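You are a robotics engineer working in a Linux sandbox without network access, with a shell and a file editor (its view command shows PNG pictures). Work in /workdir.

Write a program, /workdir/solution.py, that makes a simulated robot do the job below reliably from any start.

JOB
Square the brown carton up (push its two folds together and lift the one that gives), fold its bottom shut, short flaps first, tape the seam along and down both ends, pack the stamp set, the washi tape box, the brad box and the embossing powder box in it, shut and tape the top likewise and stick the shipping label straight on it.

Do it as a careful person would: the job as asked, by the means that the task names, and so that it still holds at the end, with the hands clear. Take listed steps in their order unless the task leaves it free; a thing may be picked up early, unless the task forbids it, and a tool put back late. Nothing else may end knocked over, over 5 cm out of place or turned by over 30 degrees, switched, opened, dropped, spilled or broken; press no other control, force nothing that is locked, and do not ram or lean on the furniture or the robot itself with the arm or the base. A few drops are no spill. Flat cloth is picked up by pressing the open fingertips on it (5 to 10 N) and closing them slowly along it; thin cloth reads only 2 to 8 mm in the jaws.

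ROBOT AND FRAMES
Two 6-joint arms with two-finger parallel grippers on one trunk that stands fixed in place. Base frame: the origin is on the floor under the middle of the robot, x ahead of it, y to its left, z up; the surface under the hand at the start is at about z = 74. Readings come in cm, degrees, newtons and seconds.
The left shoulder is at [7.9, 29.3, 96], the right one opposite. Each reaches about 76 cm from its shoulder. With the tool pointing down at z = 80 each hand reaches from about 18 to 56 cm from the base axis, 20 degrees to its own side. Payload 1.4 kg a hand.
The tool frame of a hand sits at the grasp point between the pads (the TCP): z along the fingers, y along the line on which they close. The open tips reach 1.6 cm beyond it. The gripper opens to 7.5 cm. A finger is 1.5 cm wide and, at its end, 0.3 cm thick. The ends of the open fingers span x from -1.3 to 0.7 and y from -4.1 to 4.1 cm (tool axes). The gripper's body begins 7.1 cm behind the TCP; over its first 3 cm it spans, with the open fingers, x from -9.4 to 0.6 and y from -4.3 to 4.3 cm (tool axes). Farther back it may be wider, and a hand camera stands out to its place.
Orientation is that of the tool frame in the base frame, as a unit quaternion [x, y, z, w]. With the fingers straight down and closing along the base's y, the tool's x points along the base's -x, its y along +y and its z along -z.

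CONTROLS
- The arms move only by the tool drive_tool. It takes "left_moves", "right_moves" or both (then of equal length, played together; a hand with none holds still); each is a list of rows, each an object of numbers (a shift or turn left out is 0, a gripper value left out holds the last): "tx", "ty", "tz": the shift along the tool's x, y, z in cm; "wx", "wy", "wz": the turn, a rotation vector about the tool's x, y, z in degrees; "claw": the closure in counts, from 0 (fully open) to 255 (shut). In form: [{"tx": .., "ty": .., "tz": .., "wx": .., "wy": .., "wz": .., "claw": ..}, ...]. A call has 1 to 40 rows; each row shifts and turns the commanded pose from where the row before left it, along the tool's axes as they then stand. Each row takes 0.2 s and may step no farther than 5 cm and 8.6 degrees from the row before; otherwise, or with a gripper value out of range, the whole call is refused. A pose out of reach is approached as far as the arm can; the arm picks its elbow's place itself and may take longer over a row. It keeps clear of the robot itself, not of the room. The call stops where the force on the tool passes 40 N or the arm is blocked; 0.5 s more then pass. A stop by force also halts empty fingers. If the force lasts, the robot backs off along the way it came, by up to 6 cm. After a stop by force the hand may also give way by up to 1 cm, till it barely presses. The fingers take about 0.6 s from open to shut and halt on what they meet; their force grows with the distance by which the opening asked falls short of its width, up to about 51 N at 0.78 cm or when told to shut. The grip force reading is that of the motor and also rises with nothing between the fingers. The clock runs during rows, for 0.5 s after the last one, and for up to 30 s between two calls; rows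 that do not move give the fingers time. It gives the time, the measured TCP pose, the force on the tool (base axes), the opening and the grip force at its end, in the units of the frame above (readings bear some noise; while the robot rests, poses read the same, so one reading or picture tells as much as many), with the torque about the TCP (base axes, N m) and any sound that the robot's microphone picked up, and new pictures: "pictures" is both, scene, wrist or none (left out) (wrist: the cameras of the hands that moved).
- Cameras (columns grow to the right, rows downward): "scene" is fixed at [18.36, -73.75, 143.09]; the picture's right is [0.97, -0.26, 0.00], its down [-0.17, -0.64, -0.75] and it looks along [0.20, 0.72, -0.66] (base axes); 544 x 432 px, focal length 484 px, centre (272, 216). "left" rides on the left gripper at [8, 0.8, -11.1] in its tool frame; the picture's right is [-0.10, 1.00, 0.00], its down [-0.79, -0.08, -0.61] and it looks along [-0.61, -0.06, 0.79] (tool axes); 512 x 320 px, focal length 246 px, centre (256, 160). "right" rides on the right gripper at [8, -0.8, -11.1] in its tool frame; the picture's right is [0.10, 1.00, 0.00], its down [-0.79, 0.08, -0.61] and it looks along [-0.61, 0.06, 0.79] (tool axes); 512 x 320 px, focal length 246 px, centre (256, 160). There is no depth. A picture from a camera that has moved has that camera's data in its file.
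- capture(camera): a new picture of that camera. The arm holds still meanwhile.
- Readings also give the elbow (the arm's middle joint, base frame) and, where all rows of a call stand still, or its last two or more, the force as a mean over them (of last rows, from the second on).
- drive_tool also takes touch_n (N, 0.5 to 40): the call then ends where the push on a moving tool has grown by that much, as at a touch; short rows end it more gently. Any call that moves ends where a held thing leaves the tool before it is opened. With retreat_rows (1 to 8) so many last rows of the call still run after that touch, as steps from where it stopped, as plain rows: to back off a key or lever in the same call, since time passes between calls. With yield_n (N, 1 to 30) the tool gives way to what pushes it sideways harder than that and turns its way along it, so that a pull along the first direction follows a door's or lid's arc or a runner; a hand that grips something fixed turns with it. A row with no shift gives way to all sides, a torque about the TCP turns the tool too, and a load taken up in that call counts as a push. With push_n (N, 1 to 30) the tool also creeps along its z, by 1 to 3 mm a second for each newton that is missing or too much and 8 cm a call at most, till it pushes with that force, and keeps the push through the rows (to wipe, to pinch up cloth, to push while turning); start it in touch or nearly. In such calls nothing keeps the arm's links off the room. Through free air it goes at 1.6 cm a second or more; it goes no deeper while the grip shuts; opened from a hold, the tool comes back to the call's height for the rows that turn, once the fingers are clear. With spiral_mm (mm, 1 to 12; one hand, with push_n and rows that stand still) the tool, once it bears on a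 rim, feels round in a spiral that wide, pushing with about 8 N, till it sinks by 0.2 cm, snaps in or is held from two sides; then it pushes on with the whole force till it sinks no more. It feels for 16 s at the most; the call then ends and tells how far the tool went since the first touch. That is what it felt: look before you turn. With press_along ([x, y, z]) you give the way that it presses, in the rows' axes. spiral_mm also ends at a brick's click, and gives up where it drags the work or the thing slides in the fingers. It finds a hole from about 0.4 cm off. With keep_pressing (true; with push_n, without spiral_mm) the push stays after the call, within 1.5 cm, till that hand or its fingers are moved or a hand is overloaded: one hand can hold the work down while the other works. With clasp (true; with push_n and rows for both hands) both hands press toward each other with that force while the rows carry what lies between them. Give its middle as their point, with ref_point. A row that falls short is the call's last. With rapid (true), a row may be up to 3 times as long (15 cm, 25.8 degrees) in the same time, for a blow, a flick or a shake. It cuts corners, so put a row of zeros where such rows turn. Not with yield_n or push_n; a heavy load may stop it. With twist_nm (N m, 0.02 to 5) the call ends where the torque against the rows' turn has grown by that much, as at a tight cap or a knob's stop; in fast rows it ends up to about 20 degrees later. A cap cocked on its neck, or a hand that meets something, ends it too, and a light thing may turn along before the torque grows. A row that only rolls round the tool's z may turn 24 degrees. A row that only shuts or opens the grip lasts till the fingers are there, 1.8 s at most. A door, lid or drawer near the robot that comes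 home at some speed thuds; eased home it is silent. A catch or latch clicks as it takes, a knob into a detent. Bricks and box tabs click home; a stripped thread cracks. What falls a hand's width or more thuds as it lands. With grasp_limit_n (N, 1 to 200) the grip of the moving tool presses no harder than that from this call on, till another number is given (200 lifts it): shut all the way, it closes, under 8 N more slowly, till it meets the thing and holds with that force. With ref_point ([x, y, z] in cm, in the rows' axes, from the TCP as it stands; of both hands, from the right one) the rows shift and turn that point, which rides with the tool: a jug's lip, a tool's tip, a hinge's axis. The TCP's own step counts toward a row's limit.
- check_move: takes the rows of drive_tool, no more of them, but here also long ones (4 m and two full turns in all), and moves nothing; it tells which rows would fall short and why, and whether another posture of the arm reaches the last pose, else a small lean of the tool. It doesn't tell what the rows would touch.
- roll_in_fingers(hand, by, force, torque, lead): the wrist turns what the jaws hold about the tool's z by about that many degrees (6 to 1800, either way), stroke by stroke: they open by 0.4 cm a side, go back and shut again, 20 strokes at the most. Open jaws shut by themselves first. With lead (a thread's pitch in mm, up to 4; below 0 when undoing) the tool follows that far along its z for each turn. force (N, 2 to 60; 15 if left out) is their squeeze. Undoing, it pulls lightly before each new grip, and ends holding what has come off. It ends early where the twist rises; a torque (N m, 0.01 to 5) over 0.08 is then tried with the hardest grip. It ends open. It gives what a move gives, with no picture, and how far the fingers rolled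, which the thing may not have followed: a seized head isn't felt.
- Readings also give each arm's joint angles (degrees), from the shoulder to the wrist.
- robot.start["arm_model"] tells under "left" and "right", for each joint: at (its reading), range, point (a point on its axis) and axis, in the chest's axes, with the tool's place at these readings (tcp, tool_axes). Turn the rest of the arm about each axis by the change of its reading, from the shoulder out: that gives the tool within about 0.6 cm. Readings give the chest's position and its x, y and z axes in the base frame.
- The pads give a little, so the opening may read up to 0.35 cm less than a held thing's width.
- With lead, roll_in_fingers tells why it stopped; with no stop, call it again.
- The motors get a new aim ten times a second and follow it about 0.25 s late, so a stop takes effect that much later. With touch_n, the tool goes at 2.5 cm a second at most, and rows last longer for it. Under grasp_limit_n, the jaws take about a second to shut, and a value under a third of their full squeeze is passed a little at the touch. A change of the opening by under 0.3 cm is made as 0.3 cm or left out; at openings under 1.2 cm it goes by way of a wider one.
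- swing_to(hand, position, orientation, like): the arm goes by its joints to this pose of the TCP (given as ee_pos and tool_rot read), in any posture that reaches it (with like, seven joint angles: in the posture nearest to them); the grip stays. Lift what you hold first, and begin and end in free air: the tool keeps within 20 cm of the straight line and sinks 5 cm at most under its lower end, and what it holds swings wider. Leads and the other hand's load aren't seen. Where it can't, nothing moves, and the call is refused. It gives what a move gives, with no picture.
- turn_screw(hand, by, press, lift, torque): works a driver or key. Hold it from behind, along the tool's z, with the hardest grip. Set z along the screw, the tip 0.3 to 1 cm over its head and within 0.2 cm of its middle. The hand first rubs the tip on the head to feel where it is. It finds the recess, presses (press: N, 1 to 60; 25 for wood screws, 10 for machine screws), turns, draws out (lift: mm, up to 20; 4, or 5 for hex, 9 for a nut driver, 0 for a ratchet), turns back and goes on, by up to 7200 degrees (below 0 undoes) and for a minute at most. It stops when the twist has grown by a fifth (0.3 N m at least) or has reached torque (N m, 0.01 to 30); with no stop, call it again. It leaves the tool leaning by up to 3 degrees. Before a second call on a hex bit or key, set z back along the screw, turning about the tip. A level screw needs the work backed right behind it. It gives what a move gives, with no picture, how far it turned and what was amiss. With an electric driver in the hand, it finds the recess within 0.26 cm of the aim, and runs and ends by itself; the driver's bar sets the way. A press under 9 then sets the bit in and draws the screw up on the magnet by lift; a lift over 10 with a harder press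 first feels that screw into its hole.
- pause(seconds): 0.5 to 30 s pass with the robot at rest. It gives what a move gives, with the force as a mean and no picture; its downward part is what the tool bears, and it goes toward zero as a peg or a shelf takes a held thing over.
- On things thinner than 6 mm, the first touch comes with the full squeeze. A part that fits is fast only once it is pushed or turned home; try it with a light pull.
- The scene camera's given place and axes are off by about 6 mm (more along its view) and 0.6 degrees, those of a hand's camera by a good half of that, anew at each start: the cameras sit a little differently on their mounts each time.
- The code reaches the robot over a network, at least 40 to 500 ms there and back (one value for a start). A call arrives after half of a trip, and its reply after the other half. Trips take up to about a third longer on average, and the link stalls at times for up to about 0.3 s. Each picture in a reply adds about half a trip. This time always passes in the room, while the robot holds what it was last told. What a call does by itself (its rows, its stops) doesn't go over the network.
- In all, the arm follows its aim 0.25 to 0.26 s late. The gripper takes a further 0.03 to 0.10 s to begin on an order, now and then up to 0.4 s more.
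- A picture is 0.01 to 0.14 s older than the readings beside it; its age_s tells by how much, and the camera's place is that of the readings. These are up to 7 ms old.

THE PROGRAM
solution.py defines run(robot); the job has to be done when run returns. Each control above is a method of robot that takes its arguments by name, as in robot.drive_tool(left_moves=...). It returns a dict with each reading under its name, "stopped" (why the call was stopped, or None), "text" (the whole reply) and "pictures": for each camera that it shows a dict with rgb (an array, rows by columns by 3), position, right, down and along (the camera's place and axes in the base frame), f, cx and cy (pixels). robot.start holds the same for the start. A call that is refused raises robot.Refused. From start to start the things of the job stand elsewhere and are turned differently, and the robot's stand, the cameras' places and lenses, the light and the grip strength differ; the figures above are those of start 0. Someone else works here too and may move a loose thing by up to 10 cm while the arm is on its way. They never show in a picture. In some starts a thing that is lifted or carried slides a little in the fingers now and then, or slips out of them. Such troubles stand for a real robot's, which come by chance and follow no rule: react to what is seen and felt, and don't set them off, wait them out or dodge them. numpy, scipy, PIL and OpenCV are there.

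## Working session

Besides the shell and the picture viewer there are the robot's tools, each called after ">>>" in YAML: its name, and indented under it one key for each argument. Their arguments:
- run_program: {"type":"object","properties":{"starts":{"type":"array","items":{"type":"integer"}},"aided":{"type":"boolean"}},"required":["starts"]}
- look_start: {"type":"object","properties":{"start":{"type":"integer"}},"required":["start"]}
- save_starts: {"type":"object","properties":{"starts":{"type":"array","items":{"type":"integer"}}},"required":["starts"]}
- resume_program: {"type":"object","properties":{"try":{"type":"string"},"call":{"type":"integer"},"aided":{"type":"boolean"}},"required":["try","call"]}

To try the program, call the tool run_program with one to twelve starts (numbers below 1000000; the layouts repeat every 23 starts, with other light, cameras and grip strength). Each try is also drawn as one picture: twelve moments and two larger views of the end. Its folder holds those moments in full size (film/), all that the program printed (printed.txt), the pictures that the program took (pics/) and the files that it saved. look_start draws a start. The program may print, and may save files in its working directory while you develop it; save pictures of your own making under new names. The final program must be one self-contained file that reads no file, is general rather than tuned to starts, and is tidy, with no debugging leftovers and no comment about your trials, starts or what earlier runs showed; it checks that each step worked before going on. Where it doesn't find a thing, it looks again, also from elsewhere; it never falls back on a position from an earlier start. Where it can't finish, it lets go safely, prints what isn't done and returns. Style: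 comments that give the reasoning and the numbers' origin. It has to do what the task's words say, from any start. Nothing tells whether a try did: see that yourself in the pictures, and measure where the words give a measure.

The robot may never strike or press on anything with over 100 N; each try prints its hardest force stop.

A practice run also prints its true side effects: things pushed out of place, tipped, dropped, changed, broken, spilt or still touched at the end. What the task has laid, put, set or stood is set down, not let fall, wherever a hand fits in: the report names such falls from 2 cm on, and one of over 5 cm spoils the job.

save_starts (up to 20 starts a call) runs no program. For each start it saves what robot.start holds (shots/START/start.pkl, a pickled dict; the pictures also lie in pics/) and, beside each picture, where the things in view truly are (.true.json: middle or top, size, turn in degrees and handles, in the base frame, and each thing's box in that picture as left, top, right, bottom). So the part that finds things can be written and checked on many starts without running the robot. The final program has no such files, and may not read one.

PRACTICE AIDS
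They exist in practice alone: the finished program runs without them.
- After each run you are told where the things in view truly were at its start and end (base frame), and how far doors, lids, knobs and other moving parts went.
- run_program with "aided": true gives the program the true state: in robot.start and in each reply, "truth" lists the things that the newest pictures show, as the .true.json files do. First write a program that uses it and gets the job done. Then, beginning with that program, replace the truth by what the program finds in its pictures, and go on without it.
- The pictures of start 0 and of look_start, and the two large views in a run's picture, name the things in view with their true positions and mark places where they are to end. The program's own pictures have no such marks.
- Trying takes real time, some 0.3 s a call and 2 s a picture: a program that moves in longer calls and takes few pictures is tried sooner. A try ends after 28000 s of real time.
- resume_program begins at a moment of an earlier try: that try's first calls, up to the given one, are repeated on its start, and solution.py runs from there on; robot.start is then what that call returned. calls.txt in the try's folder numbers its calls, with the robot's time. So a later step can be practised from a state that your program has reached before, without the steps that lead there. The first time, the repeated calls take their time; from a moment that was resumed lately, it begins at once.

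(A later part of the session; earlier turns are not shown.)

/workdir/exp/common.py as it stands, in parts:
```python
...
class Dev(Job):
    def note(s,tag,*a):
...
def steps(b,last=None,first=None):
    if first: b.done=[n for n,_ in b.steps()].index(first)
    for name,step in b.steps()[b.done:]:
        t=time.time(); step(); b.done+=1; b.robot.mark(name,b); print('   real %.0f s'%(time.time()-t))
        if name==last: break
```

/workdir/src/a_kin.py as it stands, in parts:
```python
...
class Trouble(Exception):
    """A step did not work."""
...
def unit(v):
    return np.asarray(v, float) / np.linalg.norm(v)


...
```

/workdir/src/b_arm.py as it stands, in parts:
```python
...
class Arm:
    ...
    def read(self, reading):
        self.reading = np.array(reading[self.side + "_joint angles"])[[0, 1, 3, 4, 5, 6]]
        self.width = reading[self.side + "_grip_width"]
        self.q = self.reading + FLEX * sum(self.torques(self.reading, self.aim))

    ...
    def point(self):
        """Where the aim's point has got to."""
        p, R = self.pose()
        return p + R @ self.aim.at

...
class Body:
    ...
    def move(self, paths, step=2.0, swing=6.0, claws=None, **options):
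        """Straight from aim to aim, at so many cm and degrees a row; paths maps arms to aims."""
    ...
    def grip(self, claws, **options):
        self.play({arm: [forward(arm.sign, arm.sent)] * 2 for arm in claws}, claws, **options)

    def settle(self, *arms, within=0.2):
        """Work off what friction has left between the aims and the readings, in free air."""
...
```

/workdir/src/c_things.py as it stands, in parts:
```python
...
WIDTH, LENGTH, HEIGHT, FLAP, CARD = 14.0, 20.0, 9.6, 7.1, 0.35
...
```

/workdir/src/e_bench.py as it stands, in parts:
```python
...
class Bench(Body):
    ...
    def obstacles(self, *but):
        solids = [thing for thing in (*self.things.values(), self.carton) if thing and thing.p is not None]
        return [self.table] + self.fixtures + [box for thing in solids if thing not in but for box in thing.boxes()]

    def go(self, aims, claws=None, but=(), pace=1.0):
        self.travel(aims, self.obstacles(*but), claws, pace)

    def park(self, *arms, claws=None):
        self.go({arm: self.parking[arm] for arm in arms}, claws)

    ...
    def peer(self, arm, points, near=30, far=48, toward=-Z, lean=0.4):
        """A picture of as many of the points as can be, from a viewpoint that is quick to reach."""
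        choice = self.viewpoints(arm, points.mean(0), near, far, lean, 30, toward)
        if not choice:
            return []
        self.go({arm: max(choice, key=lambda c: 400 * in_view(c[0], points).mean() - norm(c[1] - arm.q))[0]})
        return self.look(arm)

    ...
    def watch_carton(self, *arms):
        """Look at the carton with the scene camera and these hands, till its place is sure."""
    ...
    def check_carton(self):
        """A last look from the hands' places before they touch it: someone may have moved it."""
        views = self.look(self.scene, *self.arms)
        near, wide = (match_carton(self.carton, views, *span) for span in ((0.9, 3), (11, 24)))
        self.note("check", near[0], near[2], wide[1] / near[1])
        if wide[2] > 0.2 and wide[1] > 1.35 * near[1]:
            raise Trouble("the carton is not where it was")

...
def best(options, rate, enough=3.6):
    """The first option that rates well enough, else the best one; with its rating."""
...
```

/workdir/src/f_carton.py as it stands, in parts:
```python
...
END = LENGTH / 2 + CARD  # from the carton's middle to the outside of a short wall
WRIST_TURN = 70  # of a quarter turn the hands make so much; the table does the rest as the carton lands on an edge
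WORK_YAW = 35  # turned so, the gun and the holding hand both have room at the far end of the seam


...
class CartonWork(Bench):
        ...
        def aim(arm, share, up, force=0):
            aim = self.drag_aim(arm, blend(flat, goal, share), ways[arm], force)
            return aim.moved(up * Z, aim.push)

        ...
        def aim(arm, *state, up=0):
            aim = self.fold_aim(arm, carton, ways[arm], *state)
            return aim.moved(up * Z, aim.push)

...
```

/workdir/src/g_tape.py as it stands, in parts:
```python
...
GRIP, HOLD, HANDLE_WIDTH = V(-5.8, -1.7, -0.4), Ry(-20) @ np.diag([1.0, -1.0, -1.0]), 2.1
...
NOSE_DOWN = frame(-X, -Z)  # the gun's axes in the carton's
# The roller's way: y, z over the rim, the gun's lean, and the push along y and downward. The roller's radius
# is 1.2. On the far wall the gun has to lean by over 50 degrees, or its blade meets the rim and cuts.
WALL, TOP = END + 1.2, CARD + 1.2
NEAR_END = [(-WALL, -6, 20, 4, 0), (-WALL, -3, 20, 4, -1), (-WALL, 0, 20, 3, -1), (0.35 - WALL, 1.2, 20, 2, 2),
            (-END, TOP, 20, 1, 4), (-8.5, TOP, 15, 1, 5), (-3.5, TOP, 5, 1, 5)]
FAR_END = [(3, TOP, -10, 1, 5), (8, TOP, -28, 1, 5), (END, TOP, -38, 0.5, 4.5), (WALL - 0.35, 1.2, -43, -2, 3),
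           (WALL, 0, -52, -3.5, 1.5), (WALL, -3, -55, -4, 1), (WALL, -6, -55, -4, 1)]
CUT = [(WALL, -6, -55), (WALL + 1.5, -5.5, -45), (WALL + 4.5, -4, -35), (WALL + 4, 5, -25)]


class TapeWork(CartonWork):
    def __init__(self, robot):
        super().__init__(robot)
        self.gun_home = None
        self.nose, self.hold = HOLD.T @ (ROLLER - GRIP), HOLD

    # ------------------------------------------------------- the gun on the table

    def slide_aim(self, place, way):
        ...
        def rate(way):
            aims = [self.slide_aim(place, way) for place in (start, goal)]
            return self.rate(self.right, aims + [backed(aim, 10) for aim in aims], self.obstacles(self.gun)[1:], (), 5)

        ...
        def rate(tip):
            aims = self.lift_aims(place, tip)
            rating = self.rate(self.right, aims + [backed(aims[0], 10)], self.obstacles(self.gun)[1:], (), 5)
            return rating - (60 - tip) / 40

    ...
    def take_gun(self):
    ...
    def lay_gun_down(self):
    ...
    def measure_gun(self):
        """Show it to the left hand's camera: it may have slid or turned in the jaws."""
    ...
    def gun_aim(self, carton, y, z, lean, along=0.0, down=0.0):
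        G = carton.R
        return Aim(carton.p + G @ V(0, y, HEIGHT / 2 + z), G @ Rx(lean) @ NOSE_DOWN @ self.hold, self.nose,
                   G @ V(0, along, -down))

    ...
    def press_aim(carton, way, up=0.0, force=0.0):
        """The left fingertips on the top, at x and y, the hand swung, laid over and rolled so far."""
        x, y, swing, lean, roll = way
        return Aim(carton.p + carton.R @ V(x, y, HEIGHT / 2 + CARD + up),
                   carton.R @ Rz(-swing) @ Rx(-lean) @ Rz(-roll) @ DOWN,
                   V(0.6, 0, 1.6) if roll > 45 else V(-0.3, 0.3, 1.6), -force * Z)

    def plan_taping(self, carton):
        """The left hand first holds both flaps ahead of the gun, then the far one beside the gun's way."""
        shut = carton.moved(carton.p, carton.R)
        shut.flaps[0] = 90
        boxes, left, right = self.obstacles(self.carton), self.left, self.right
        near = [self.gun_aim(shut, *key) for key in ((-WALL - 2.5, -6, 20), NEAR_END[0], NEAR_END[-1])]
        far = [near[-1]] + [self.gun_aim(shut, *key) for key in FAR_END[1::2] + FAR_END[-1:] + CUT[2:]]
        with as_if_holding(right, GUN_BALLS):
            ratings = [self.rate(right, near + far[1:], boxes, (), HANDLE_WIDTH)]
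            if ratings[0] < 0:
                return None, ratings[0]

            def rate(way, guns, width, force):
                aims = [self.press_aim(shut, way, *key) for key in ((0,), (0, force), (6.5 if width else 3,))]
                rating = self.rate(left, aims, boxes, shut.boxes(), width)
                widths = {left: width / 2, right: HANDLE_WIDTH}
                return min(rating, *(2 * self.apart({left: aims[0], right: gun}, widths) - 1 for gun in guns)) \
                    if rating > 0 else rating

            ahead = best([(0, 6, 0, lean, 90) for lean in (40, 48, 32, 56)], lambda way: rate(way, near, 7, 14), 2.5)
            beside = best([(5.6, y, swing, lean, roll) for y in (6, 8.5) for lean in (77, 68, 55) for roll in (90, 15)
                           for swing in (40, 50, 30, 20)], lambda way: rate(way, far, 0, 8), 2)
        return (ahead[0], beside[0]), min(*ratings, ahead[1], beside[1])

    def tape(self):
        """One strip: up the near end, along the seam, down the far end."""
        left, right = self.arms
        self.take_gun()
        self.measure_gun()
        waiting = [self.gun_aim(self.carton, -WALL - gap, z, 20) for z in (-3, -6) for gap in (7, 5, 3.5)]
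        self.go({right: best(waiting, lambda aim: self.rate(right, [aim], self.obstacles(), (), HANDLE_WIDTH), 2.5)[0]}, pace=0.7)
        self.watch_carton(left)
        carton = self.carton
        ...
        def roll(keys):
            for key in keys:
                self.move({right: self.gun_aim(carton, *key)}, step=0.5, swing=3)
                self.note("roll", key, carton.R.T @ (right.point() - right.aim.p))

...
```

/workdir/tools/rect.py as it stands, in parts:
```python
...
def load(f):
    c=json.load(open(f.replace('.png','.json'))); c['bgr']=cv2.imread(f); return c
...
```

```bash
cd /workdir && cat src/dev.py exp/common.py tools/build.py exp/e23.py exp/e24.py exp/e21.py tools/world.py tools/out.sh
```

```text
# ------------------------------------------------------------------ dev only
import pickle, base64, zlib, traceback, time
np.set_printoptions(precision=2, suppress=True, linewidth=200)
RESUME = None
CAL = None

def enc(o, memo):
    if isinstance(o, Spy): return ('__spy__',)
    if isinstance(o, (list, tuple)) and not hasattr(o, '_fields'): return type(o)(enc(x, memo) for x in o)
    if isinstance(o, dict): return ('__dict__', [(enc(k, memo), enc(v, memo)) for k, v in o.items()])
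    if type(o).__name__ in globals() and globals()[type(o).__name__] is type(o) and hasattr(o, '__dict__'):
        if id(o) in memo: return ('__ref__', id(o))
        memo[id(o)] = 1
        return ('__obj__', id(o), type(o).__name__, enc({k: v for k, v in o.__dict__.items() if not k.startswith('_')}, memo))
    return o

def dec(o, memo, spy):
    if isinstance(o, tuple) and len(o) and isinstance(o[0], str):
        if o[0] == '__spy__': return spy
        if o[0] == '__dict__': return {dec(k, memo, spy): dec(v, memo, spy) for k, v in o[1]}
        if o[0] == '__ref__': return memo[o[1]]
        if o[0] == '__obj__':
            memo[o[1]] = x = object.__new__(globals()[o[2]]); x.__dict__.update(dec(o[3], memo, spy)); return x
    if isinstance(o, (list, tuple)): return type(o)(dec(x, memo, spy) for x in o)
    if isinstance(o, dict): return {k: dec(v, memo, spy) for k, v in o.items()}
    return o

class Spy:
    def __init__(s, robot):
        s.r = robot; s.start = robot.start; s.Refused = robot.Refused; s.n = 0; s.truth = {}; s.marks = {}; s.log = []; s.last = {}
        s.take(robot.start, 'start')
    def take(s, r, tag):
        if 'left_ee_pos' in r: s.last = {k: v for k, v in r.items() if k not in ('pictures', 'truth', 'text')}
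        for t in r.get('truth') or []: s.truth[t['name']] = t
        if r.get('pictures'):
            pics = {k: dict(v, rgb=cv2.imencode('.png', v['rgb'])[1]) for k, v in r['pictures'].items()}
            s.log.append(dict(n=s.n, tag=tag, pictures=pics, truth=r.get('truth'), last=s.last))
        if r.get('stopped') or 'short' in r.get('text', '') or 'sound' in r.get('text', '') or 'heard' in r.get('text', ''):
            print('   >>#%d' % s.n, [l[:230] for l in r['text'].split('\n') if not l.startswith(('left_', 'right_', 'chest', 'time_s', 'right joints', 'left joints', 'pictures', 'stops so'))])
        return r
    def __getattr__(s, name):
        f = getattr(s.r, name)
        def call(**k):
            r = f(**k); s.n += 1
            return s.take(r, k.get('camera', name))
        return call
    def mark(s, name, state):
        s.marks[name] = zlib.compress(pickle.dumps(dict(n=s.n, truth=s.truth, last=s.last, state=enc(state, {}))))
        print('MARK', name, s.n, 't', s.last.get('time_s'))
    def resume(s):
        d = pickle.loads(zlib.decompress(base64.b64decode(RESUME))); s.n, s.truth, s.last = d['n'], d['truth'], d['last']
        return dec(d['state'], {}, s)
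    def save(s):
        pickle.dump(s.marks, open('marks.pkl', 'wb')); pickle.dump(s.log, open('log.pkl', 'wb'))

def tell(b, *arms, tag=''):
    for a in arms or b.arms:
        print('#%d' % b.robot.n, tag, a.side[0], 'aim', np.round(a.aim.p, 1), 'err', a.point() - a.aim.p, np.round(rotvec(a.pose()[1] @ a.aim.R.T), 1), 'push', np.round(a.push(), 1), 'w', a.width, 'q', np.round(a.q).astype(int))

def snap(b, *cams):
    for c in cams: b.robot.capture(camera=c)

def angles(b, *cams):
    snap(b, *cams); T = b.robot.truth
    print('#%d   ang' % b.robot.n, ' '.join(f"{''.join(w[0] for w in n.split()[2:])}={t['now']:.0f}" for n, t in sorted(T.items()) if 'now' in t and not n.endswith(('back wall', 'left wall'))), [v for k, v in T.get('brown carton', {}).items() if k in ('centre', 'yaw', 'tilt')])

def run(robot):
    spy = Spy(robot); b = None
    try:
        b = spy.resume() if RESUME else begin(spy)
        main(b)
    except Exception:
        print(traceback.format_exc()[-700:])
        for c in ('scene', 'left', 'right'): robot.capture(camera=c)
    finally:
        pass
        spy.save()

def fmt(a):
    if isinstance(a,Carton): return 'C(%.1f,%.1f,%.1f s%.0f)'%(*a.p[:2],heading(a.R),a.shear)
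    if isinstance(a,Thing): return a.name[:5]
    if isinstance(a,(float,np.floating)): return '%.2g'%a if abs(a)<1 else '%.1f'%a
    if isinstance(a,np.ndarray): return '['+' '.join('%.1f'%x for x in a.ravel())+']'
    if isinstance(a,(tuple,list)): return '('+' '.join(map(fmt,a))+')'
    return str(a)
def truth_line(b):
    T=b.robot.truth
    if 'brown carton left wall' not in T or 'brown carton right wall' not in T: return ''
    l,r=[V(*T['brown carton %s wall'%s]['centre']) for s in SIDES]; y=(l-r)*np.sign((l-r)[1]); m=(l+r)/2
    A=lambda n:'%.0f'%T['brown carton '+n]['now'] if 'brown carton '+n in T else '?'
    return 'true(%.1f,%.1f,%.1f,%.1f) s%s'%(*m,np.degrees(np.arctan2(-y[0],y[1])),A('right wall'))+''.join(' %s:'%e[0]+'/'.join(A('%s %s flap'%(w,e)) for w in ('left','right','front','back')) for e in ('bottom','top'))
class Dev(Job):
    def note(s,tag,*a):
        extra=''
        if tag in ('lift','up','over','carried','shorts','flat') and FILM: snap(s,'scene','left')
        if tag in QUIET: return
        if tag in ('roll','press') and ROLLS: snap(s,*ROLLS); extra=truth_line(s)
        if tag=='pair' and PAIR: snap(s,'scene'); extra=truth_line(s)
        if tag in ('watch','shear','lift','up','over','carried','shorts','flat'): extra=truth_line(s)
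        if tag=='gun':
            t=s.robot.truth.get('red tape gun'); G=a[1]; a=(a[0],)+a[2:]
            if t: extra='centre off %s handle off %s'%(fmt(G.T@(V(*t['centre'])-a[0])),fmt(G.T@(V(*t['handles'][0])-a[0])-V(-9.34,-1.7,0)))
        print('#%d'%s.robot.n,tag,*map(fmt,a),extra)
FILM=True; PAIR=False; ROLLS=(); QUIET=('pair',)
def begin(spy):
    b=Dev(spy); b.done=0; return b
def steps(b,last=None,first=None):
    if first: b.done=[n for n,_ in b.steps()].index(first)
    for name,step in b.steps()[b.done:]:
        t=time.time(); step(); b.done+=1; b.robot.mark(name,b); print('   real %.0f s'%(time.time()-t))
        if name==last: break
# build.py exp/eN.py [run[:start] mark]
import sys,pickle,base64,glob,zlib,os
s=''.join(open(f).read() for f in sorted(glob.glob('src/[a-z]_*.py')))+open('src/dev.py').read()+open('exp/common.py').read()+open(sys.argv[1]).read()
if len(sys.argv)>2:
    r=sys.argv[2].split(':'); d=glob.glob(f'runs/{int(r[0]):03d}_start'+(r[1] if len(r)>1 else '*'))[0]
    m=pickle.load(open(d+'/marks.pkl','rb'))[sys.argv[3]]
    s=s.replace('RESUME = None','RESUME = %r'%base64.b64encode(m).decode())
    print('resume',d,pickle.loads(zlib.decompress(m))['n'])
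open('solution.py','w').write(s)
def main(b):
    left,right=b.arms
    b.take_gun(); b.measure_gun()
    waiting = [b.gun_aim(b.carton, -WALL - gap, z, 20) for z in (-3, -6) for gap in (7, 5, 3.5)]
    b.go({right: best(waiting, lambda aim: b.rate(right, [aim], b.obstacles(), (), HANDLE_WIDTH), 2.5)[0]}, pace=0.7)
    b.watch_carton(left); carton=b.carton
    (ahead,beside),r=b.plan_taping(carton); print(ahead,beside,r)
    def press(way,*keys): b.move({left: [b.press_aim(carton, way, *key) for key in keys]}, step=0.8)
    def roll(keys,step=.5):
        for key in keys:
            b.move({right: b.gun_aim(carton, *key)}, step=step, swing=3)
            b.note("roll", key, carton.R.T @ (right.point() - right.aim.p),carton.R.T@right.push())
    b.go({left: b.press_aim(carton, ahead, 8)}, {left: 7})
    press(ahead, (6.5,), (3, 3), (0, 9), (0, 14)); b.grip({left: 3.5}); carton.flaps[0] = 90
    b.move({right: b.gun_aim(carton, -WALL - 2.5, -6, 20)}); b.settle(right)
    roll([(-WALL,-6,20),(-WALL,-6,20,4)])
    wall=(carton.R.T@(right.point()-carton.p))[1]
    roll([(wall,-3,20,4,-1),(wall,0,20,4,-1),(wall,1.7,20,3.5,-.5),(wall+1.5,1.7,20,2,0),(wall+2.2,TOP,20,1,4),(-7.5,TOP,15,1,5),(-3.5,TOP,5,1,5)])
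    press(ahead, (0,), (4,)); b.go({left: b.press_aim(carton, beside, 3)}, {left: 0}); press(beside, (0,), (0, 11))
    roll([(3, TOP, -15, 1, 5)]); b.robot.mark('mid',b)
    roll([(7, TOP, -35, 0, 5),(8.5,TOP,-45,0,4.5),(9.5,TOP,-52,-1,4),(10.2,TOP,-55,-2,4),(10.9,1.2,-55,-3,3.5),(WALL,.3,-55,-4,2.5),(WALL,-1.5,-55,-6,1),(WALL,-4,-55,-6.5,1)],.3)
    snap(b,'left')
    for psi in (-70,-85):
        print(psi,right.margin(b.gun_aim(carton,WALL,0,psi)),b.apart({right:b.gun_aim(carton,WALL+1,-5,psi),left:left.aim}))
        if b.apart({right:b.gun_aim(carton,WALL+1,-5,psi),left:left.aim})<.5: break
        roll([(WALL+1,-3,-60),(WALL+1,-1,psi),(WALL,-1,psi,-5),(WALL,-5.5,psi,-5,1)])
    roll([(WALL+1,-5,-55),(WALL+5,-3,-40),(WALL+4,5,-25)]); press(beside,(0,),(3,)); b.park(left); b.lay_gun_down()
    b.watch_carton(left)
def main(b):
    left,right=b.arms; carton=b.carton
    def at(): return carton.R.T@(right.point()-carton.p)-V(0,0,HEIGHT/2)
    def roll(keys,step=.5):
        for key in keys:
            b.move({right: b.gun_aim(carton, *key)}, step=step, swing=3)
            b.note("roll", key, at(),carton.R.T@right.push())
    roll([(8,TOP+.5,-45,1,4),(9.5,TOP+.5,-55,1,3.5)])
    y=10
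    while at()[2]>.8 and y<15:
        roll([(y,TOP,-55,.5,3)],.3); y+=.7
    roll([(12,-.5,-55,-2,0),(12,-1,-55,-4,0),(12,-3,-55,-6,1),(12,-6,-55,-6,1)],.3)
    for psi in (-68,-80,-90):
        print(psi,right.margin(b.gun_aim(carton,WALL,0,psi)),b.apart({right:b.gun_aim(carton,WALL+1,-5,psi),left:left.aim}))
        roll([(13,-3,psi+5),(12.5,-.5,psi),(12.3,-.5,psi,-5),(12.3,-6,psi,-5,1)])
def main(b):
    steps(b,'taped1')
# planning-only dry run over layouts: world.py 0-22 [from_step] [-v]
exec(open('/workdir/tools/lib.py').read())
import sys
LAY=json.load(open('/workdir/tools/layouts.json')); VERB='-v' in sys.argv
def fmt(a):
    if isinstance(a,Carton): return 'C(%.0f,%.0f,%.0f)'%(*a.p[:2],heading(a.R))
    if isinstance(a,Thing): return a.name[:5]
    if isinstance(a,(float,np.floating)): return '%.1f'%a
    if isinstance(a,np.ndarray): return str(np.round(a,1).tolist())
    if isinstance(a,(tuple,list)): return '('+' '.join(map(fmt,a))+')'
    return str(a)
SHOW=os.environ.get('SHOW','bring').split(',')
class Rb:
    def pause(s,**k): pass
class Dry(Job):
    def note(s,*a):
        if a[0] in SHOW or VERB: s.out.append(' '.join(map(fmt,a)))
    def survey(s):
        L=s.L
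        for k,x in L['things'].items(): t=s.things[k]; t.p,t.R=t.on_table(V(*x))
        if s.label.R[0,0]<0: s.label.R=s.label.R@Rz(180)
        s.gun.p,s.gun.R=s.gun.on_table(V(37.4+L['dx'],-46.9+L['dy'],10))
        s.carton=Carton(O,Ry(-90),2).placed(L['flat'][:2],L['flat'][2]); s.fixtures=[]
        s.near_edge=16+L['dx']
        s.fixtures=[Box(V(L['leaf'],-18.4+L['dy'],TABLE)+share*V(14.6,0,26.5)+10*X,np.eye(3),(21,43,3.4)) for share in np.linspace(.06,.95,8)]
        s.park(*s.arms,claws=dict.fromkeys(s.arms,0))
    def look(s,*c): s.pics+=len(c); return []
    def watch(s,t,arm): s.peer(arm,t.p[None],24,38)
    def watch_carton(s,*arms):
        for a in arms: s.peer(a,s.carton.corners(),30,48)
    def check_carton(s): s.pics+=3
    def confirm(s,t,a): s.expect=HANDLE_WIDTH if t is s.gun else 0 if t is s.label else t.solids[0][1][1]
    def measure_shear(s,v): pass
    def measure_gun(s):
        try: Job.measure_gun(s)
        except Trouble as e:
            if 'sit well' not in str(e): raise
    def drag(s,g): s.out.append('drag '+fmt(g)); Job.drag(s,g)
    def play(s,poses,claws=None,**k):
        s.calls+=1; s.rows+=len(next(iter(poses.values())))
        for arm,P in poses.items():
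            m=min(min((q-Q_LOW).min(),(Q_HIGH-q).min(),8*sp) for q,sp in (inverse(arm.sign,*x) for x in P))
            if m<1.05: s.out.append('!!margin %s %.1f %s'%(arm.side,m,'.'.join(f.name for f in traceback.extract_stack()[-5:-2])))
            arm.q=arm.joints(arm.aim)[0]; arm.reading=arm.q.copy()
            if claws and arm in claws:
                arm.width=claws[arm] or s.expect*(traceback.extract_stack()[-3].name=='seize')
        r=s.room({a:a.q for a in poses},s.fixtures)
        if r<0.3: s.out.append('!!room %.1f %s'%(r,'.'.join(f.name for f in traceback.extract_stack()[-5:-2])))
def mk(n):
    r=Rb(); r.start=pickle.load(open(f'/workdir/shots/{n}/start.pkl','rb')); b=Dry(r); b.L=LAY[str(n)]; b.out=[]; b.calls=b.rows=b.pics=b.expect=0
    return b
def empty():
    b=mk(13); b.survey(); b.fixtures=[]; b.carton=None
    for t in b.things.values(): t.p=None
    return b
def grid(f,yaws,xs=range(50,29,-2),ys=range(-2,-31,-2)):
    print('   '+'  '.join(('yaw %d'%a).ljust(len(ys)) for a in yaws),' y',ys[0],'..',ys[-1])
    for x in xs:
        print(x,'  '.join(''.join('.' if r<0 else str(int(r)) for r in (f(x,y,a) for y in ys)) for a in yaws))
def go(n):
    b=mk(n)
    t0=time.time(); ok=True
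    for name,step in b.steps():
        t=time.time()
        try: step()
        except Trouble as e: b.out.append('FAIL %s: %s %s'%(name,e,[f.name for f in traceback.extract_tb(e.__traceback__)[1:]])); ok=False; break
        except Exception: b.out.append(traceback.format_exc()[-260:]); ok=False; break
        if time.time()-t>8: b.out.append('%s %.0fs'%(name,time.time()-t))
        if name==STOP: break
    return '%d %s %.0fs calls %d rows %d pics %d | '%(n,'ok' if ok else 'BAD',time.time()-t0,b.calls,b.rows,b.pics)+' | '.join(dict.fromkeys(b.out))
STOP=([a for a in sys.argv[2:] if a[0]!='-']+[None])[0]
if __name__=='__main__':
    from multiprocessing import Pool
    ns=list(range(23)) if sys.argv[1]=='all' else list(map(int,sys.argv[1].split(',')))
    with Pool(2) as p:
        for o in p.imap(go,ns): print(o,flush=True)
#!/bin/bash
d=$(ls -d /workdir/runs/* | tail -1); [ -n "$1" ] && d=$(ls -d /workdir/runs/$1* | tail -1)
grep -v "^[ .]*$" $d/printed.txt | cut -c1-${2:-190}
```

```bash
cd /workdir && ls runs | tail -5 && ls runs/071_start13 runs/071_start13/film && tools/out.sh 071 && tools/out.sh 070 | tail -42; cat tools/lib.py tools/mont.py tools/crop.py
```

```text
067_start13
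068_start13
069_start13
070_start13
071_start13
runs/071_start13:
calls.txt
film
film.png
log.pkl
marks.pkl
pics
printed.txt
solution.py

runs/071_start13/film:
00_435s.png
01_463s.png
02_463s.png
03_488s.png
04_488s.png
05_516s.png
06_516s.png
07_546s.png
08_546s.png
09_563s.png
10_563s.png
11_564s.png
   >>#0 ['heard: rip, rip']
   >>#263 ['heard: rip, rip']
#263 roll (8 2.0 -45 1 4) [0.3 8.3 1.8] [-1.8 2.3 -1.3] 
#264 roll (9.5 2.0 -55 1 3.5) [0.3 9.9 1.7] [-1.2 1.9 -1.8] 
   >>#265 ['heard: rip']
#265 roll (10 1.5 -55 0.5 3) [0.2 10.0 1.5] [-1.2 1.6 -2.0] 
#266 roll (10.7 1.5 -55 0.5 3) [0.2 10.9 1.4] [-0.5 0.6 -2.6] 
#267 roll (11.4 1.5 -55 0.5 3) [0.2 12.3 0.0] [-1.1 1.0 0.2] 
#268 roll (12 -0.5 -55 -2 0) [0.5 12.2 -0.1] [-1.3 -1.5 -0.1] 
   >>#269 ['heard: rip']
#269 roll (12 -1 -55 -4 0) [0.6 12.2 -0.4] [-1.5 -3.4 -0.2] 
   >>#270 ['heard: rip']
#270 roll (12 -3 -55 -6 1) [-0.7 10.5 -2.4] [-1.2 -3.8 -0.6] 
   >>#271 ['heard: rip']
#271 roll (12 -6 -55 -6 1) [-0.7 10.5 -5.3] [-1.0 -3.9 -0.7] 
-68 23.38052987605593 0.6600497838534203
#272 roll (13 -3 -63) [0.3 13.1 -2.9] [-1.1 1.0 0.8] 
#273 roll (12.5 -0.5 -68) [0.0 12.4 -0.5] [-0.4 0.9 1.0] 
#274 roll (12.3 -0.5 -68 -5) [-2.7 8.8 1.5] [-0.2 0.7 0.2] 
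#275 roll (12.3 -6 -68 -5 1) [-4.4 6.9 0.5] [-0.8 0.7 -7.2] 
-80 19.446688649658086 -0.6056353351828112
#276 roll (13 -3 -75) [0.2 12.9 -2.6] [-0.8 0.3 -0.6] 
#277 roll (12.5 -0.5 -80) [0.1 12.5 -0.3] [-0.4 1.1 0.5] 
#278 roll (12.3 -0.5 -80 -5) [-2.5 9.6 1.1] [-0.2 0.6 -0.2] 
#279 roll (12.3 -6 -80 -5 1) [-2.5 9.5 -0.1] [-0.9 -1.8 -7.7] 
-90 18.655600037808256 -1.0975456210399264
   >>#280 ['heard: rip']
#280 roll (13 -3 -85) [-0.0 12.9 -2.8] [-0.4 1.0 0.3] 
#281 roll (12.5 -0.5 -90) [0.0 12.5 -0.5] [-0.2 0.9 0.5] 
#282 roll (12.3 -0.5 -90 -5) [-2.6 10.1 0.1] [0.1 0.5 0.0] 
   >>#283 ["right hand out of reach, approached as far as the arm can: row 9 (row 9: the arm would meet the robot's body; short by 0.5 cm and 0.0 degrees)", 'the right forearm leant on somet
,psi+5),(12.5,-.5,psi),(12.3,-.5,psi,-5),(12.3,-6,psi,-5,1)])
    ~~~~^^^^^^^^^^^^^^^^^^^^^^^^^^^^^^^^^^^^^^^^^^^^^^^^^^^^^^^^^^^^^^^^^^^^^
  File "solution.py", line 2189, in roll
    b.move({right: b.gun_aim(carton, *key)}, step=step, swing=3)
    ~~~~~~^^^^^^^^^^^^^^^^^^^^^^^^^^^^^^^^^^^^^^^^^^^^^^^^^^^^^^
  File "solution.py", line 367, in move
    self.send(commands, claws, **options)
    ~~~~~~~~~^^^^^^^^^^^^^^^^^^^^^^^^^^^^
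  File "solution.py", line 330, in send
    self.play(poses, claws, **options)
    ~~~~~~~~~^^^^^^^^^^^^^^^^^^^^^^^^^
  File "solution.py", line 351, in play
    raise Stopped(reply["stopped"] or "a pose is out of reach")
<run_path>.Stopped: a pose is out of reach
#226 confirm tape  [0.0 0.0 0.1] 0.9 
#230 seize tape  2.2 [-0.0 -0.0 -0.1] 
#238 gun [46.3 -41.1 108.4] [-0.5 0.0 0.1 -0.0 1.1 0.0] 2.5 3 centre off [0.3 -0.1 0.4] handle off [0.4 -0.0 0.5]
#242 watch C(44.0,-18.1,34.6 s90) 0.34 true(43.6,-18.1,85.9,34.4) s91 b:96/99/53/53 t:1/-0/1/1
(0, 6, 0, 40, 90) (5.6, 6, 40, 77, 90) 2.248087125540796
#250 roll (-11.5 -6 20) [0.1 -0.3 -0.2] [-0.0 0.3 -0.8] 
#251 roll (-11.5 -6 20 4) [0.4 -0.7 -0.2] [-0.9 4.5 -0.5] 
   >>#252 ['heard: rip']
#252 roll (-12.3 -3 20 4 -1) [0.3 -0.1 0.3] [-0.7 3.9 1.0] 
   >>#253 ['heard: rip']
#253 roll (-12.3 0 20 4 -1) [0.5 -0.0 0.3] [-1.5 4.0 0.5] 
#254 roll (-12.3 1.7 20 3.5 -0.5) [-0.9 4.2 1.2] [1.3 0.9 -0.1] 
#255 roll (-10.8 1.7 20 2 0) [-0.4 2.7 0.5] [-0.3 0.2 -0.3] 
   >>#256 ['heard: rip']
#256 roll (-10.1 1.5 20 1 4) [-0.4 2.0 0.7] [0.7 0.1 -4.7] 
   >>#257 ['heard: rip']
#257 roll (-7.5 1.5 15 1 5) [0.1 0.8 0.8] [0.4 0.9 -6.9] 
   >>#258 ['heard: rip']
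#258 roll (-3.5 1.5 5 1 5) [0.6 0.1 0.9] [0.4 0.9 -7.2] 
   >>#262 ['heard: rip, rip']
#262 roll (3 1.5 -15 1 5) [0.7 0.3 0.8] [0.4 0.5 -6.2] 
MARK mid 262 t 519.7
   >>#263 ['heard: rip, rip']
#263 roll (7 1.5 -35 0 5) [0.2 -0.9 0.7] [-1.6 1.8 -3.7] 
   >>#264 ['heard: rip']
#264 roll (8.5 1.5 -45 0 4.5) [-0.3 -1.0 0.4] [-1.0 1.7 -3.9] 
#265 roll (9.5 1.5 -52 -1 4) [-0.6 -1.2 0.3] [-0.8 1.0 -2.9] 
#266 roll (10.2 1.5 -55 -2 4) [-1.1 -1.8 0.2] [-1.2 1.2 -2.3] 
#267 roll (10.9 1.2 -55 -3 3.5) [-1.7 -2.7 0.4] [-1.3 0.8 -2.1] 
#268 roll (11.5 0.3 -55 -4 2.5) [-2.2 -3.4 1.2] [-0.7 0.4 -1.4] 
#269 roll (11.5 -1.5 -55 -6 1) [-3.4 -5.4 2.7] [-1.2 0.5 -1.3] 
#270 roll (11.5 -4 -55 -6.5 1) [-4.6 -6.8 4.9] [-0.0 0.4 -3.6] 
-70 22.5063673722276 0.3027119486150198
#272 roll (12.5 -5 -55) [-2.5 -4.7 5.6] [0.8 2.4 -7.6] 
#273 roll (16.5 -3 -40) [0.1 0.1 -0.1] [-0.4 0.2 0.6] 
#274 roll (15.5 5 -25) [0.5 0.2 0.2] [-1.1 0.2 0.8] 
   >>#277 ['heard: snap']
#285 watch C(43.8,-18.3,34.3 s90) 0.29 true(43.8,-17.9,85.9,34.2) s90 b:97/99/91/91 t:1/-0/-0/2
import glob,pickle,os,json
_s=''.join(open(f).read() for f in sorted(glob.glob('/workdir/src/[a-z]_*.py')))+open('/workdir/src/dev.py').read()
exec(compile(_s,'sol','exec'))
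CAL13 = dict(left=[-0.01, -0.3, 1.18, 4.31, -0.23, -1.44, 0.42, -1.06, 0.0, 2.13, -0.26, -0.65, 0.01, 0.31, -0.09, -0.12, 0.24, -0.33],
 right=[-0.67, 1.7, 0.36, -6.15, -0.88, 1.88, -0.19, -2.0, -0.01, -3.01, -0.25, -0.1, 0.25, -0.13, -0.06, -0.1, 0.18, 0.11])
def arms(cal=None,n=13):
    st=pickle.load(open(f'/workdir/shots/{n}/start.pkl','rb')); A=[Arm(s,st) for s in SIDES]
    if cal:
        for a in A: a.error=V(*cal[a.side])
    return A
class Cam:
    def __init__(s): s.error=np.zeros(6)
def logviews(run,A,cam=None,start='*'):
    cam=cam or Cam()
    for e in pickle.load(open(glob.glob(f'/workdir/runs/{int(run):03d}_start{start}/log.pkl')[0],'rb')):
        for a in A: a.read(e['last'])
        for k,p in e['pictures'].items():
            v=View(dict(p,rgb=cv2.imdecode(p['rgb'],1)),dict(left=A[0],right=A[1],scene=cam)[k],A); v.n,v.cam,v.truth=e['n'],k,{t['name']:t for t in e['truth'] or []}
            yield v
def draw(v,pieces=(),things=(),s=1.0,text=''):
    im=v.rgb[...,::-1].copy(); im[v.hidden>0]=im[v.hidden>0]//2+np.array([60,0,0],'u1')
    im=cv2.resize(im,None,fx=s,fy=s,interpolation=cv2.INTER_CUBIC if s>1 else cv2.INTER_AREA)
    P=lambda p: np.round(((v.project(p)+.5)*s-.5)*16).astype(int)
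    for e in pieces: a,b=P(np.array([e[0]*.8+e[1]*.2,e[0]*.2+e[1]*.8])); cv2.line(im,tuple(a.tolist()),tuple(b.tolist()),(255,255,0),1,cv2.LINE_AA,4)
    for t in things:
        for c,pts in t.parts:
            if t.p is not None and v.depth(t.p)>5: cv2.polylines(im,[cv2.convexHull(P(t.p+pts@t.R.T).astype('i4'))],True,(255,255,0),1,cv2.LINE_AA,4)
    cv2.putText(im,text,(3,12),0,.42,(0,255,255),1); return im
def sheet(ims,cols=3,out='/workdir/v/a.png'):
    h=max(i.shape[0] for i in ims); w=max(i.shape[1] for i in ims); M=np.zeros(((len(ims)+cols-1)//cols*h,cols*w,3),'u1')
    for k,i in enumerate(ims): r,c=divmod(k,cols); M[r*h:r*h+i.shape[0],c*w:c*w+i.shape[1]]=i
    cv2.imwrite(out,M)
def truecarton(T):
    """carton pose from truth (z = end of bottom flaps)"""
    c=lambda n:V(*T['brown carton '+n]['centre'])
    l,r=c('left wall'),c('right wall'); y=unit(l-r); z=V(*T['brown carton right wall']['axis']); z=unit(z)
    p=(l+r)/2
    if (c('left bottom flap')-p)@z<0: z=-z
    if y[1]<0: y=-y
    y=unit(y-(y@z)*z); return p,np.column_stack([np.cross(y,z),y,z])
class R0: pass
TN={'label':'shipping label','tape gun':'red tape gun'}
def bench(run,start):
    r=R0(); r.start=pickle.load(open(f'/workdir/shots/{int(start)%23}/start.pkl','rb')); b=Bench(r)
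    vs=list(logviews(run,b.arms,b.scene,start)); T={}
    for v in vs: T.update(v.truth)
    return b,vs,T
def truthplace(t,T):
    u=T[TN.get(t.name,t.name)]; return V(*u['centre'][:2],u['yaw']+90*(t.name=='label'))
def gauge(b,T):
    P=np.array([t.place()[:2] for t in b.things.values()]); Q=np.array([truthplace(t,T)[:2] for t in b.things.values()])
    p,q=P-P.mean(0),Q-Q.mean(0); a=np.degrees(np.arctan2((p[:,0]*q[:,1]-p[:,1]*q[:,0]).sum(),(p*q).sum()))
    return (lambda x:Rz(a)@(x-V(*P.mean(0),0))+V(*Q.mean(0),0)),a
import sys, cv2, numpy as np
# mont.py out scale cols files...
out=sys.argv[1]; s=float(sys.argv[2]); cols=int(sys.argv[3]); fs=sys.argv[4:]
ims=[cv2.imread(f) for f in fs]
ims=[cv2.resize(i,None,fx=s,fy=s,interpolation=cv2.INTER_CUBIC if s>1 else cv2.INTER_AREA) for i in ims]
h=max(i.shape[0] for i in ims); w=max(i.shape[1] for i in ims)
rows=(len(ims)+cols-1)//cols
M=np.zeros((rows*h,cols*w,3),np.uint8)
for k,i in enumerate(ims):
    r,c=divmod(k,cols); M[r*h:r*h+i.shape[0],c*w:c*w+i.shape[1]]=i
    t='/'.join(fs[k].split('/')[-3:]).replace('pics/','').replace('.png','')
    cv2.putText(M,t[-34:],(c*w+3,r*h+12),0,0.42,(0,255,255),1)
cv2.imwrite(out,M)
# crop.py run pattern cols scale x0 x1 y0 y1 [first last]
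import cv2,glob,numpy as np,sys
a=sys.argv; f=sorted(glob.glob(f'/workdir/runs/{int(a[1]):03d}*/{a[2]}')); cols=int(a[3]); s=float(a[4]); x0,x1,y0,y1=map(int,a[5:9])
if len(a)>9: f=f[int(a[9]):int(a[10]) if len(a)>10 else None]
ims=[]
for x in f:
    i=cv2.resize(cv2.imread(x)[y0:y1,x0:x1],(int((x1-x0)*s),int((y1-y0)*s)),interpolation=cv2.INTER_CUBIC if s>1 else cv2.INTER_AREA); cv2.putText(i,x.split('/')[-1][:-4],(3,12),0,.42,(0,255,255),1); ims.append(i)
while len(ims)%cols: ims.append(ims[0]*0)
cv2.imwrite('/workdir/v/a.png',np.vstack([np.hstack(ims[k:k+cols]) for k in range(0,len(ims),cols)]))
```

```bash
cd /workdir && python - <<'E'
import pickle
L=pickle.load(open('runs/071_start13/log.pkl','rb'))
print(L[0]['last'].keys()); print({k:v for k,v in L[0]['last'].items() if 'left' not in k and 'right' not in k})
E
tail -12 runs/071_start13/calls.txt | cut -c1-200; python tools/mont.py v/a.png 1.0 2 $(ls runs/070_start13/pics/*left*.png | tail -1) $(ls runs/070_start13/film/*.png | tail -1)
```

```text
275 545.7 s drive_tool
276 547.9 s drive_tool
277 549.9 s drive_tool
278 551.4 s drive_tool
279 554.4 s drive_tool
280 556.6 s drive_tool
281 558.6 s drive_tool
282 560.1 s drive_tool
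283 562.7 s drive_tool
284 563.0 s capture
285 563.3 s capture
286 563.7 s captureTraceback (most recent call last):
  File "<stdin>", line 3, in <module>
IndexError: list index out of range
```

View /workdir/v/a.png

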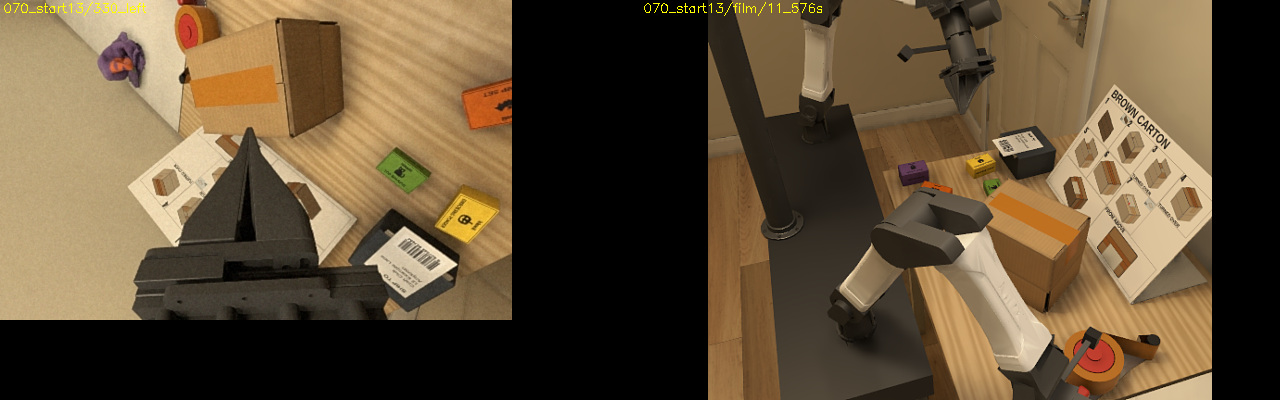

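```bash
cd /workdir && python tools/crop.py 70 'film/11*' 1 4 240 400 170 320; python - <<'E'
import pickle
L=pickle.load(open('runs/070_start13/log.pkl','rb'))
print(L[0]['last'].keys()); print({k:v for k,v in L[0]['last'].items() if 'left' not in k and 'right' not in k})
E
```

```text
dict_keys(['stopped', 'time_s', 'left_ee_pos', 'left_tool_rot', 'left_contact_force', 'left_wrist_torque', 'left_grip_width', 'left_finger_force', 'left_joint angles', 'left_elbow', 'right_ee_pos', 'right_tool_rot', 'right_contact_force', 'right_wrist_torque', 'right_grip_width', 'right_finger_force', 'right_joint angles', 'right_elbow', 'chest position', 'chest axes', 'taken', 'arm_model'])
{'stopped': None, 'time_s': 435.3, 'chest position': [0.0, 0.01, 95.99], 'chest axes': [[1.0, 0.0, 0.0], [0.0, 1.0, 0.0], [0.0, 0.0, 1.0]], 'taken': '', 'arm_model': {'left': {'at': [29.6, 13.61, 0.0, 83.52, 82.19, 89.35, 29.42], 'range': [[-148.0, 173.0], [-88.0, 118.0], [0.0, 0.0], [2.0, 175.0], [-88.0, 88.0], [2.0, 178.0], [-118.0, 118.0]], 'point': [[6.0, 30.0, -4.09], [7.74, 29.01, 0.0], [7.74, 29.01, 0.0], [13.14, 25.94, 25.66], [34.92, 13.56, 28.57], [38.43, 11.57, 21.22], [35.02, 13.47, 17.64]], 'axis': [[0.0, 0.0, -1.0], [0.494, 0.8695, 0.0], [0.0, 0.0, 0.0], [0.494, 0.8695, 0.0], [0.494, 0.8695, 0.0], [0.8694, -0.494, 0.0118], [-0.0046, 0.0157, 0.9999]], 'slides': [False, False, False, False, False, False, False], 'tcp': [30.68, 13.28, 4.52], 'tool_axes': [[-1.0, 0.0032, -0.0047], [0.0033, 0.9999, -0.0157], [0.0046, -0.0157, -0.9999]]}, 'right': {'at': [40.61, 10.32, 0.0, 83.96, 86.65, 89.86, 40.04], 'range': [[-148.0, 173.0], [-88.0, 118.0], [0.0, 0.0], [2.0, 175.0], [-88.0, 88.0], [2.0, 178.0], [-118.0, 118.0]], 'point': [[6.0, -30.0, -4.09], [7.52, -28.7, 0.0], [7.52, -28.7, 0.0], [11.11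, -25.62, 25.97], [29.99, -9.42, 30.13], [32.9, -6.93, 22.66], [29.85, -9.53, 19.2]], 'axis': [[0.0, 0.0, 1.0], [-0.651, 0.7591, 0.0], [0.0, 0.0, 0.0], [-0.651, 0.7591, 0.0], [-0.651, 0.7591, 0.0], [-0.759, -0.6509, 0.0163], [-0.014, -0.0087, -0.9999]], 'slides': [False, False, False, False, False, False, False], 'tcp': [25.27, -9.69, 6.16], 'tool_axes': [[-0.9999, -0.0099, 0.0141], [-0.0101, 0.9999, -0.0086], [-0.014, -0.0087, -0.9999]]}}}
```

View /workdir/v/a.png

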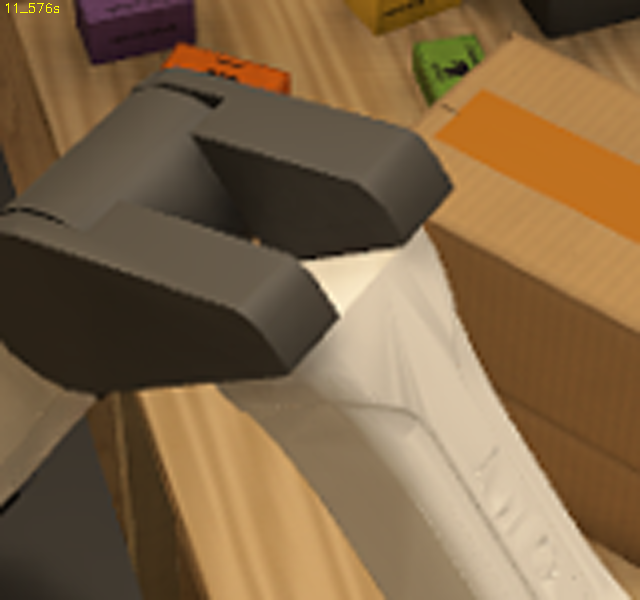

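```bash
cd /workdir && python tools/crop.py 70 'film/11*' 1 4 330 470 200 320
```

```text
(no output)
```

View /workdir/v/a.png

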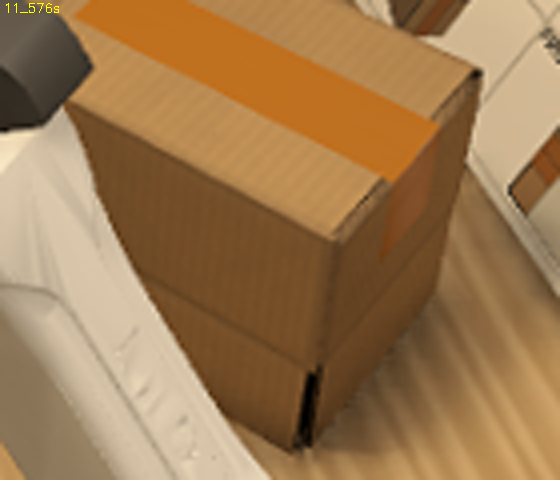

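```bash
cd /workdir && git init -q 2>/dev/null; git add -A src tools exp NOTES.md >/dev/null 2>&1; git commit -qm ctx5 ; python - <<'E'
import re
p='src/g_tape.py'; s=open(p).read()
a=s.index("# The roller's way: y, z over the rim"); b=s.index("class TapeWork")
s=s[:a]+'''# The roller's way: y, z over the rim, the gun's lean, and the push along y and downward. The roller's radius
# is 1.2. On the far wall the gun has to lean by over 50 degrees, or its blade meets the rim and cuts.
WALL, TOP, TAIL, NEAR_LEAN, FAR_LEAN = END + 1.2, CARD + 1.5, 6, 20, -55
FIRST_HALF = [(-7, TOP, 15, 1, 4.5), (-3.5, TOP, 5, 1, 4.5)]
SECOND_HALF = [(3, TOP, -15, 1, 4.5), (8, TOP, -45, 1, 4), (9.5, TOP, FAR_LEAN, 1, 3.5)]
CUT = [(WALL + 1.5, -5.5, -45), (WALL + 4.5, -4, -35), (WALL + 4, 5, -25)]


'''+s[b:]
s=s.replace('''        near = [self.gun_aim(shut, *key) for key in ((-WALL - 2.5, -6, 20), NEAR_END[0], NEAR_END[-1])]
        far = [near[-1]] + [self.gun_aim(shut, *key) for key in FAR_END[1::2] + FAR_END[-1:] + CUT[2:]]
''','''        near = [self.gun_aim(shut, *key) for key in
                ((-WALL - 2.5, -TAIL, NEAR_LEAN), (-WALL, -TAIL, NEAR_LEAN, 4), FIRST_HALF[-1])]
        far = [near[-1]] + [self.gun_aim(shut, *key) for key in
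                            (*SECOND_HALF[::2], (WALL, -TAIL, FAR_LEAN, -4), *CUT[1:])]
''')
a=s.index("    def tape(self):")
s=s[:a]+'''    def roll(self, *keys, step=0.5):
        """Move the roller through these keys; gives the y and z that it has got to."""
        carton = self.carton
        self.move({self.right: [self.gun_aim(carton, *key) for key in keys]}, step=step, swing=3)
        self.note("roll", keys[-1], carton.R.T @ (self.right.point() - carton.p) - HEIGHT / 2 * Z)
        return (carton.R.T @ (self.right.point() - carton.p) - HEIGHT / 2 * Z)[1:]

    def roll_up(self):
        """Up the near wall. The arm is soft, so the wall is felt for and the roller pressed down only past the rim."""
        wall = self.roll((-WALL, -TAIL, NEAR_LEAN), (-WALL, -TAIL, NEAR_LEAN, 4))[0]
        if abs(wall + WALL) > 2.5:
            raise Trouble("the roller missed the carton's end")
        self.roll((wall, -TAIL, NEAR_LEAN, 4), (wall, -3, NEAR_LEAN, 4, -1), (wall, -0.5, NEAR_LEAN, 3.5, -1))
        for height in np.arange(0.2, 4, 0.6):
            y, z = self.roll((wall, height, NEAR_LEAN, 3, -0.5))
            if y > wall + 1.5 and z > 0.8:
                return self.roll((y, TOP, NEAR_LEAN, 0, 4), *[key for key in FIRST_HALF if key[0] > y])
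        raise Trouble("the roller does not get over the rim")

    def roll_down(self):
        """Over the far rim till the roller drops, and only then back against the wall, or it would stall on top."""
        for ahead in np.arange(10, 15, 0.7):
            y, z = self.roll((ahead, TOP - 0.3, FAR_LEAN, 0.5, 3), step=0.3)
            if z < 0.6:
                wall = self.roll((y, -0.7, FAR_LEAN, -2), step=0.3)[0]
                return self.roll((wall, -1.2, FAR_LEAN, -4), (wall, -3, FAR_LEAN, -4.5, 1), (wall, -TAIL - 0.5, FAR_LEAN, -4.5, 1), step=0.3)
        raise Trouble("the roller does not find the far rim")

    def tape(self):
        """One strip: up the near end, along the seam, down the far end."""
        left, right = self.arms
        self.take_gun()
        self.measure_gun()
        waiting = [self.gun_aim(self.carton, -WALL - gap, z, NEAR_LEAN) for z in (-3, -TAIL) for gap in (7, 5, 3.5)]
        self.go({right: best(waiting, lambda aim: self.rate(right, [aim], self.obstacles(), (), HANDLE_WIDTH), 2.5)[0]}, pace=0.7)
        self.watch_carton(left)
        carton = self.carton
        ways, rating = self.plan_taping(carton)
        if rating < -0.5:
            raise Trouble("no room for the tape gun")
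        ahead, beside = ways

        def press(way, *keys):
            self.move({left: [self.press_aim(carton, way, *key) for key in keys]}, step=0.8)
            self.note("press", carton.R.T @ (left.point() - left.aim.p))

        self.go({left: self.press_aim(carton, ahead, 8)}, {left: 7})
        self.check_carton()
        press(ahead, (6.5,), (3, 3), (0, 9), (0, 14))
        self.grip({left: 3.5})
        carton.flaps[0] = 90
        self.move({right: self.gun_aim(carton, -WALL - 2.5, -TAIL, NEAR_LEAN)})
        self.settle(right)
        self.roll_up()
        press(ahead, (0,), (4,))
        self.go({left: self.press_aim(carton, beside, 3)}, {left: 0})
        press(beside, (0,), (0, 11))
        self.roll(*SECOND_HALF)
        self.roll_down()
        self.roll(*CUT)
        press(beside, (0,), (3,))
        self.park(left)
        self.lay_gun_down()
'''
open(p,'w').write(s)
p='src/f_carton.py'; s=open(p).read()
s=s.replace("WORK_YAW = 35  # turned so, the gun and the holding hand both have room at the far end of the seam\n","")
open(p,'w').write(s)
E
cat > exp/e25.py <<'E'
def main(b):
    steps(b,'taped1')
    b.watch_carton(*b.arms)
    c=b.carton
    for arm in b.arms:
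        b.peer(arm,(c.p+arm.sign*END*c.R[:,1]+2*Z)[None],20,34,unit(-arm.sign*c.R[:,1]-.8*Z),.25); b.park(arm)
    steps(b,'over')
E
python tools/build.py exp/e25.py 68 placed1
```

```text
resume runs/068_start13 221bash: git: command not found
```

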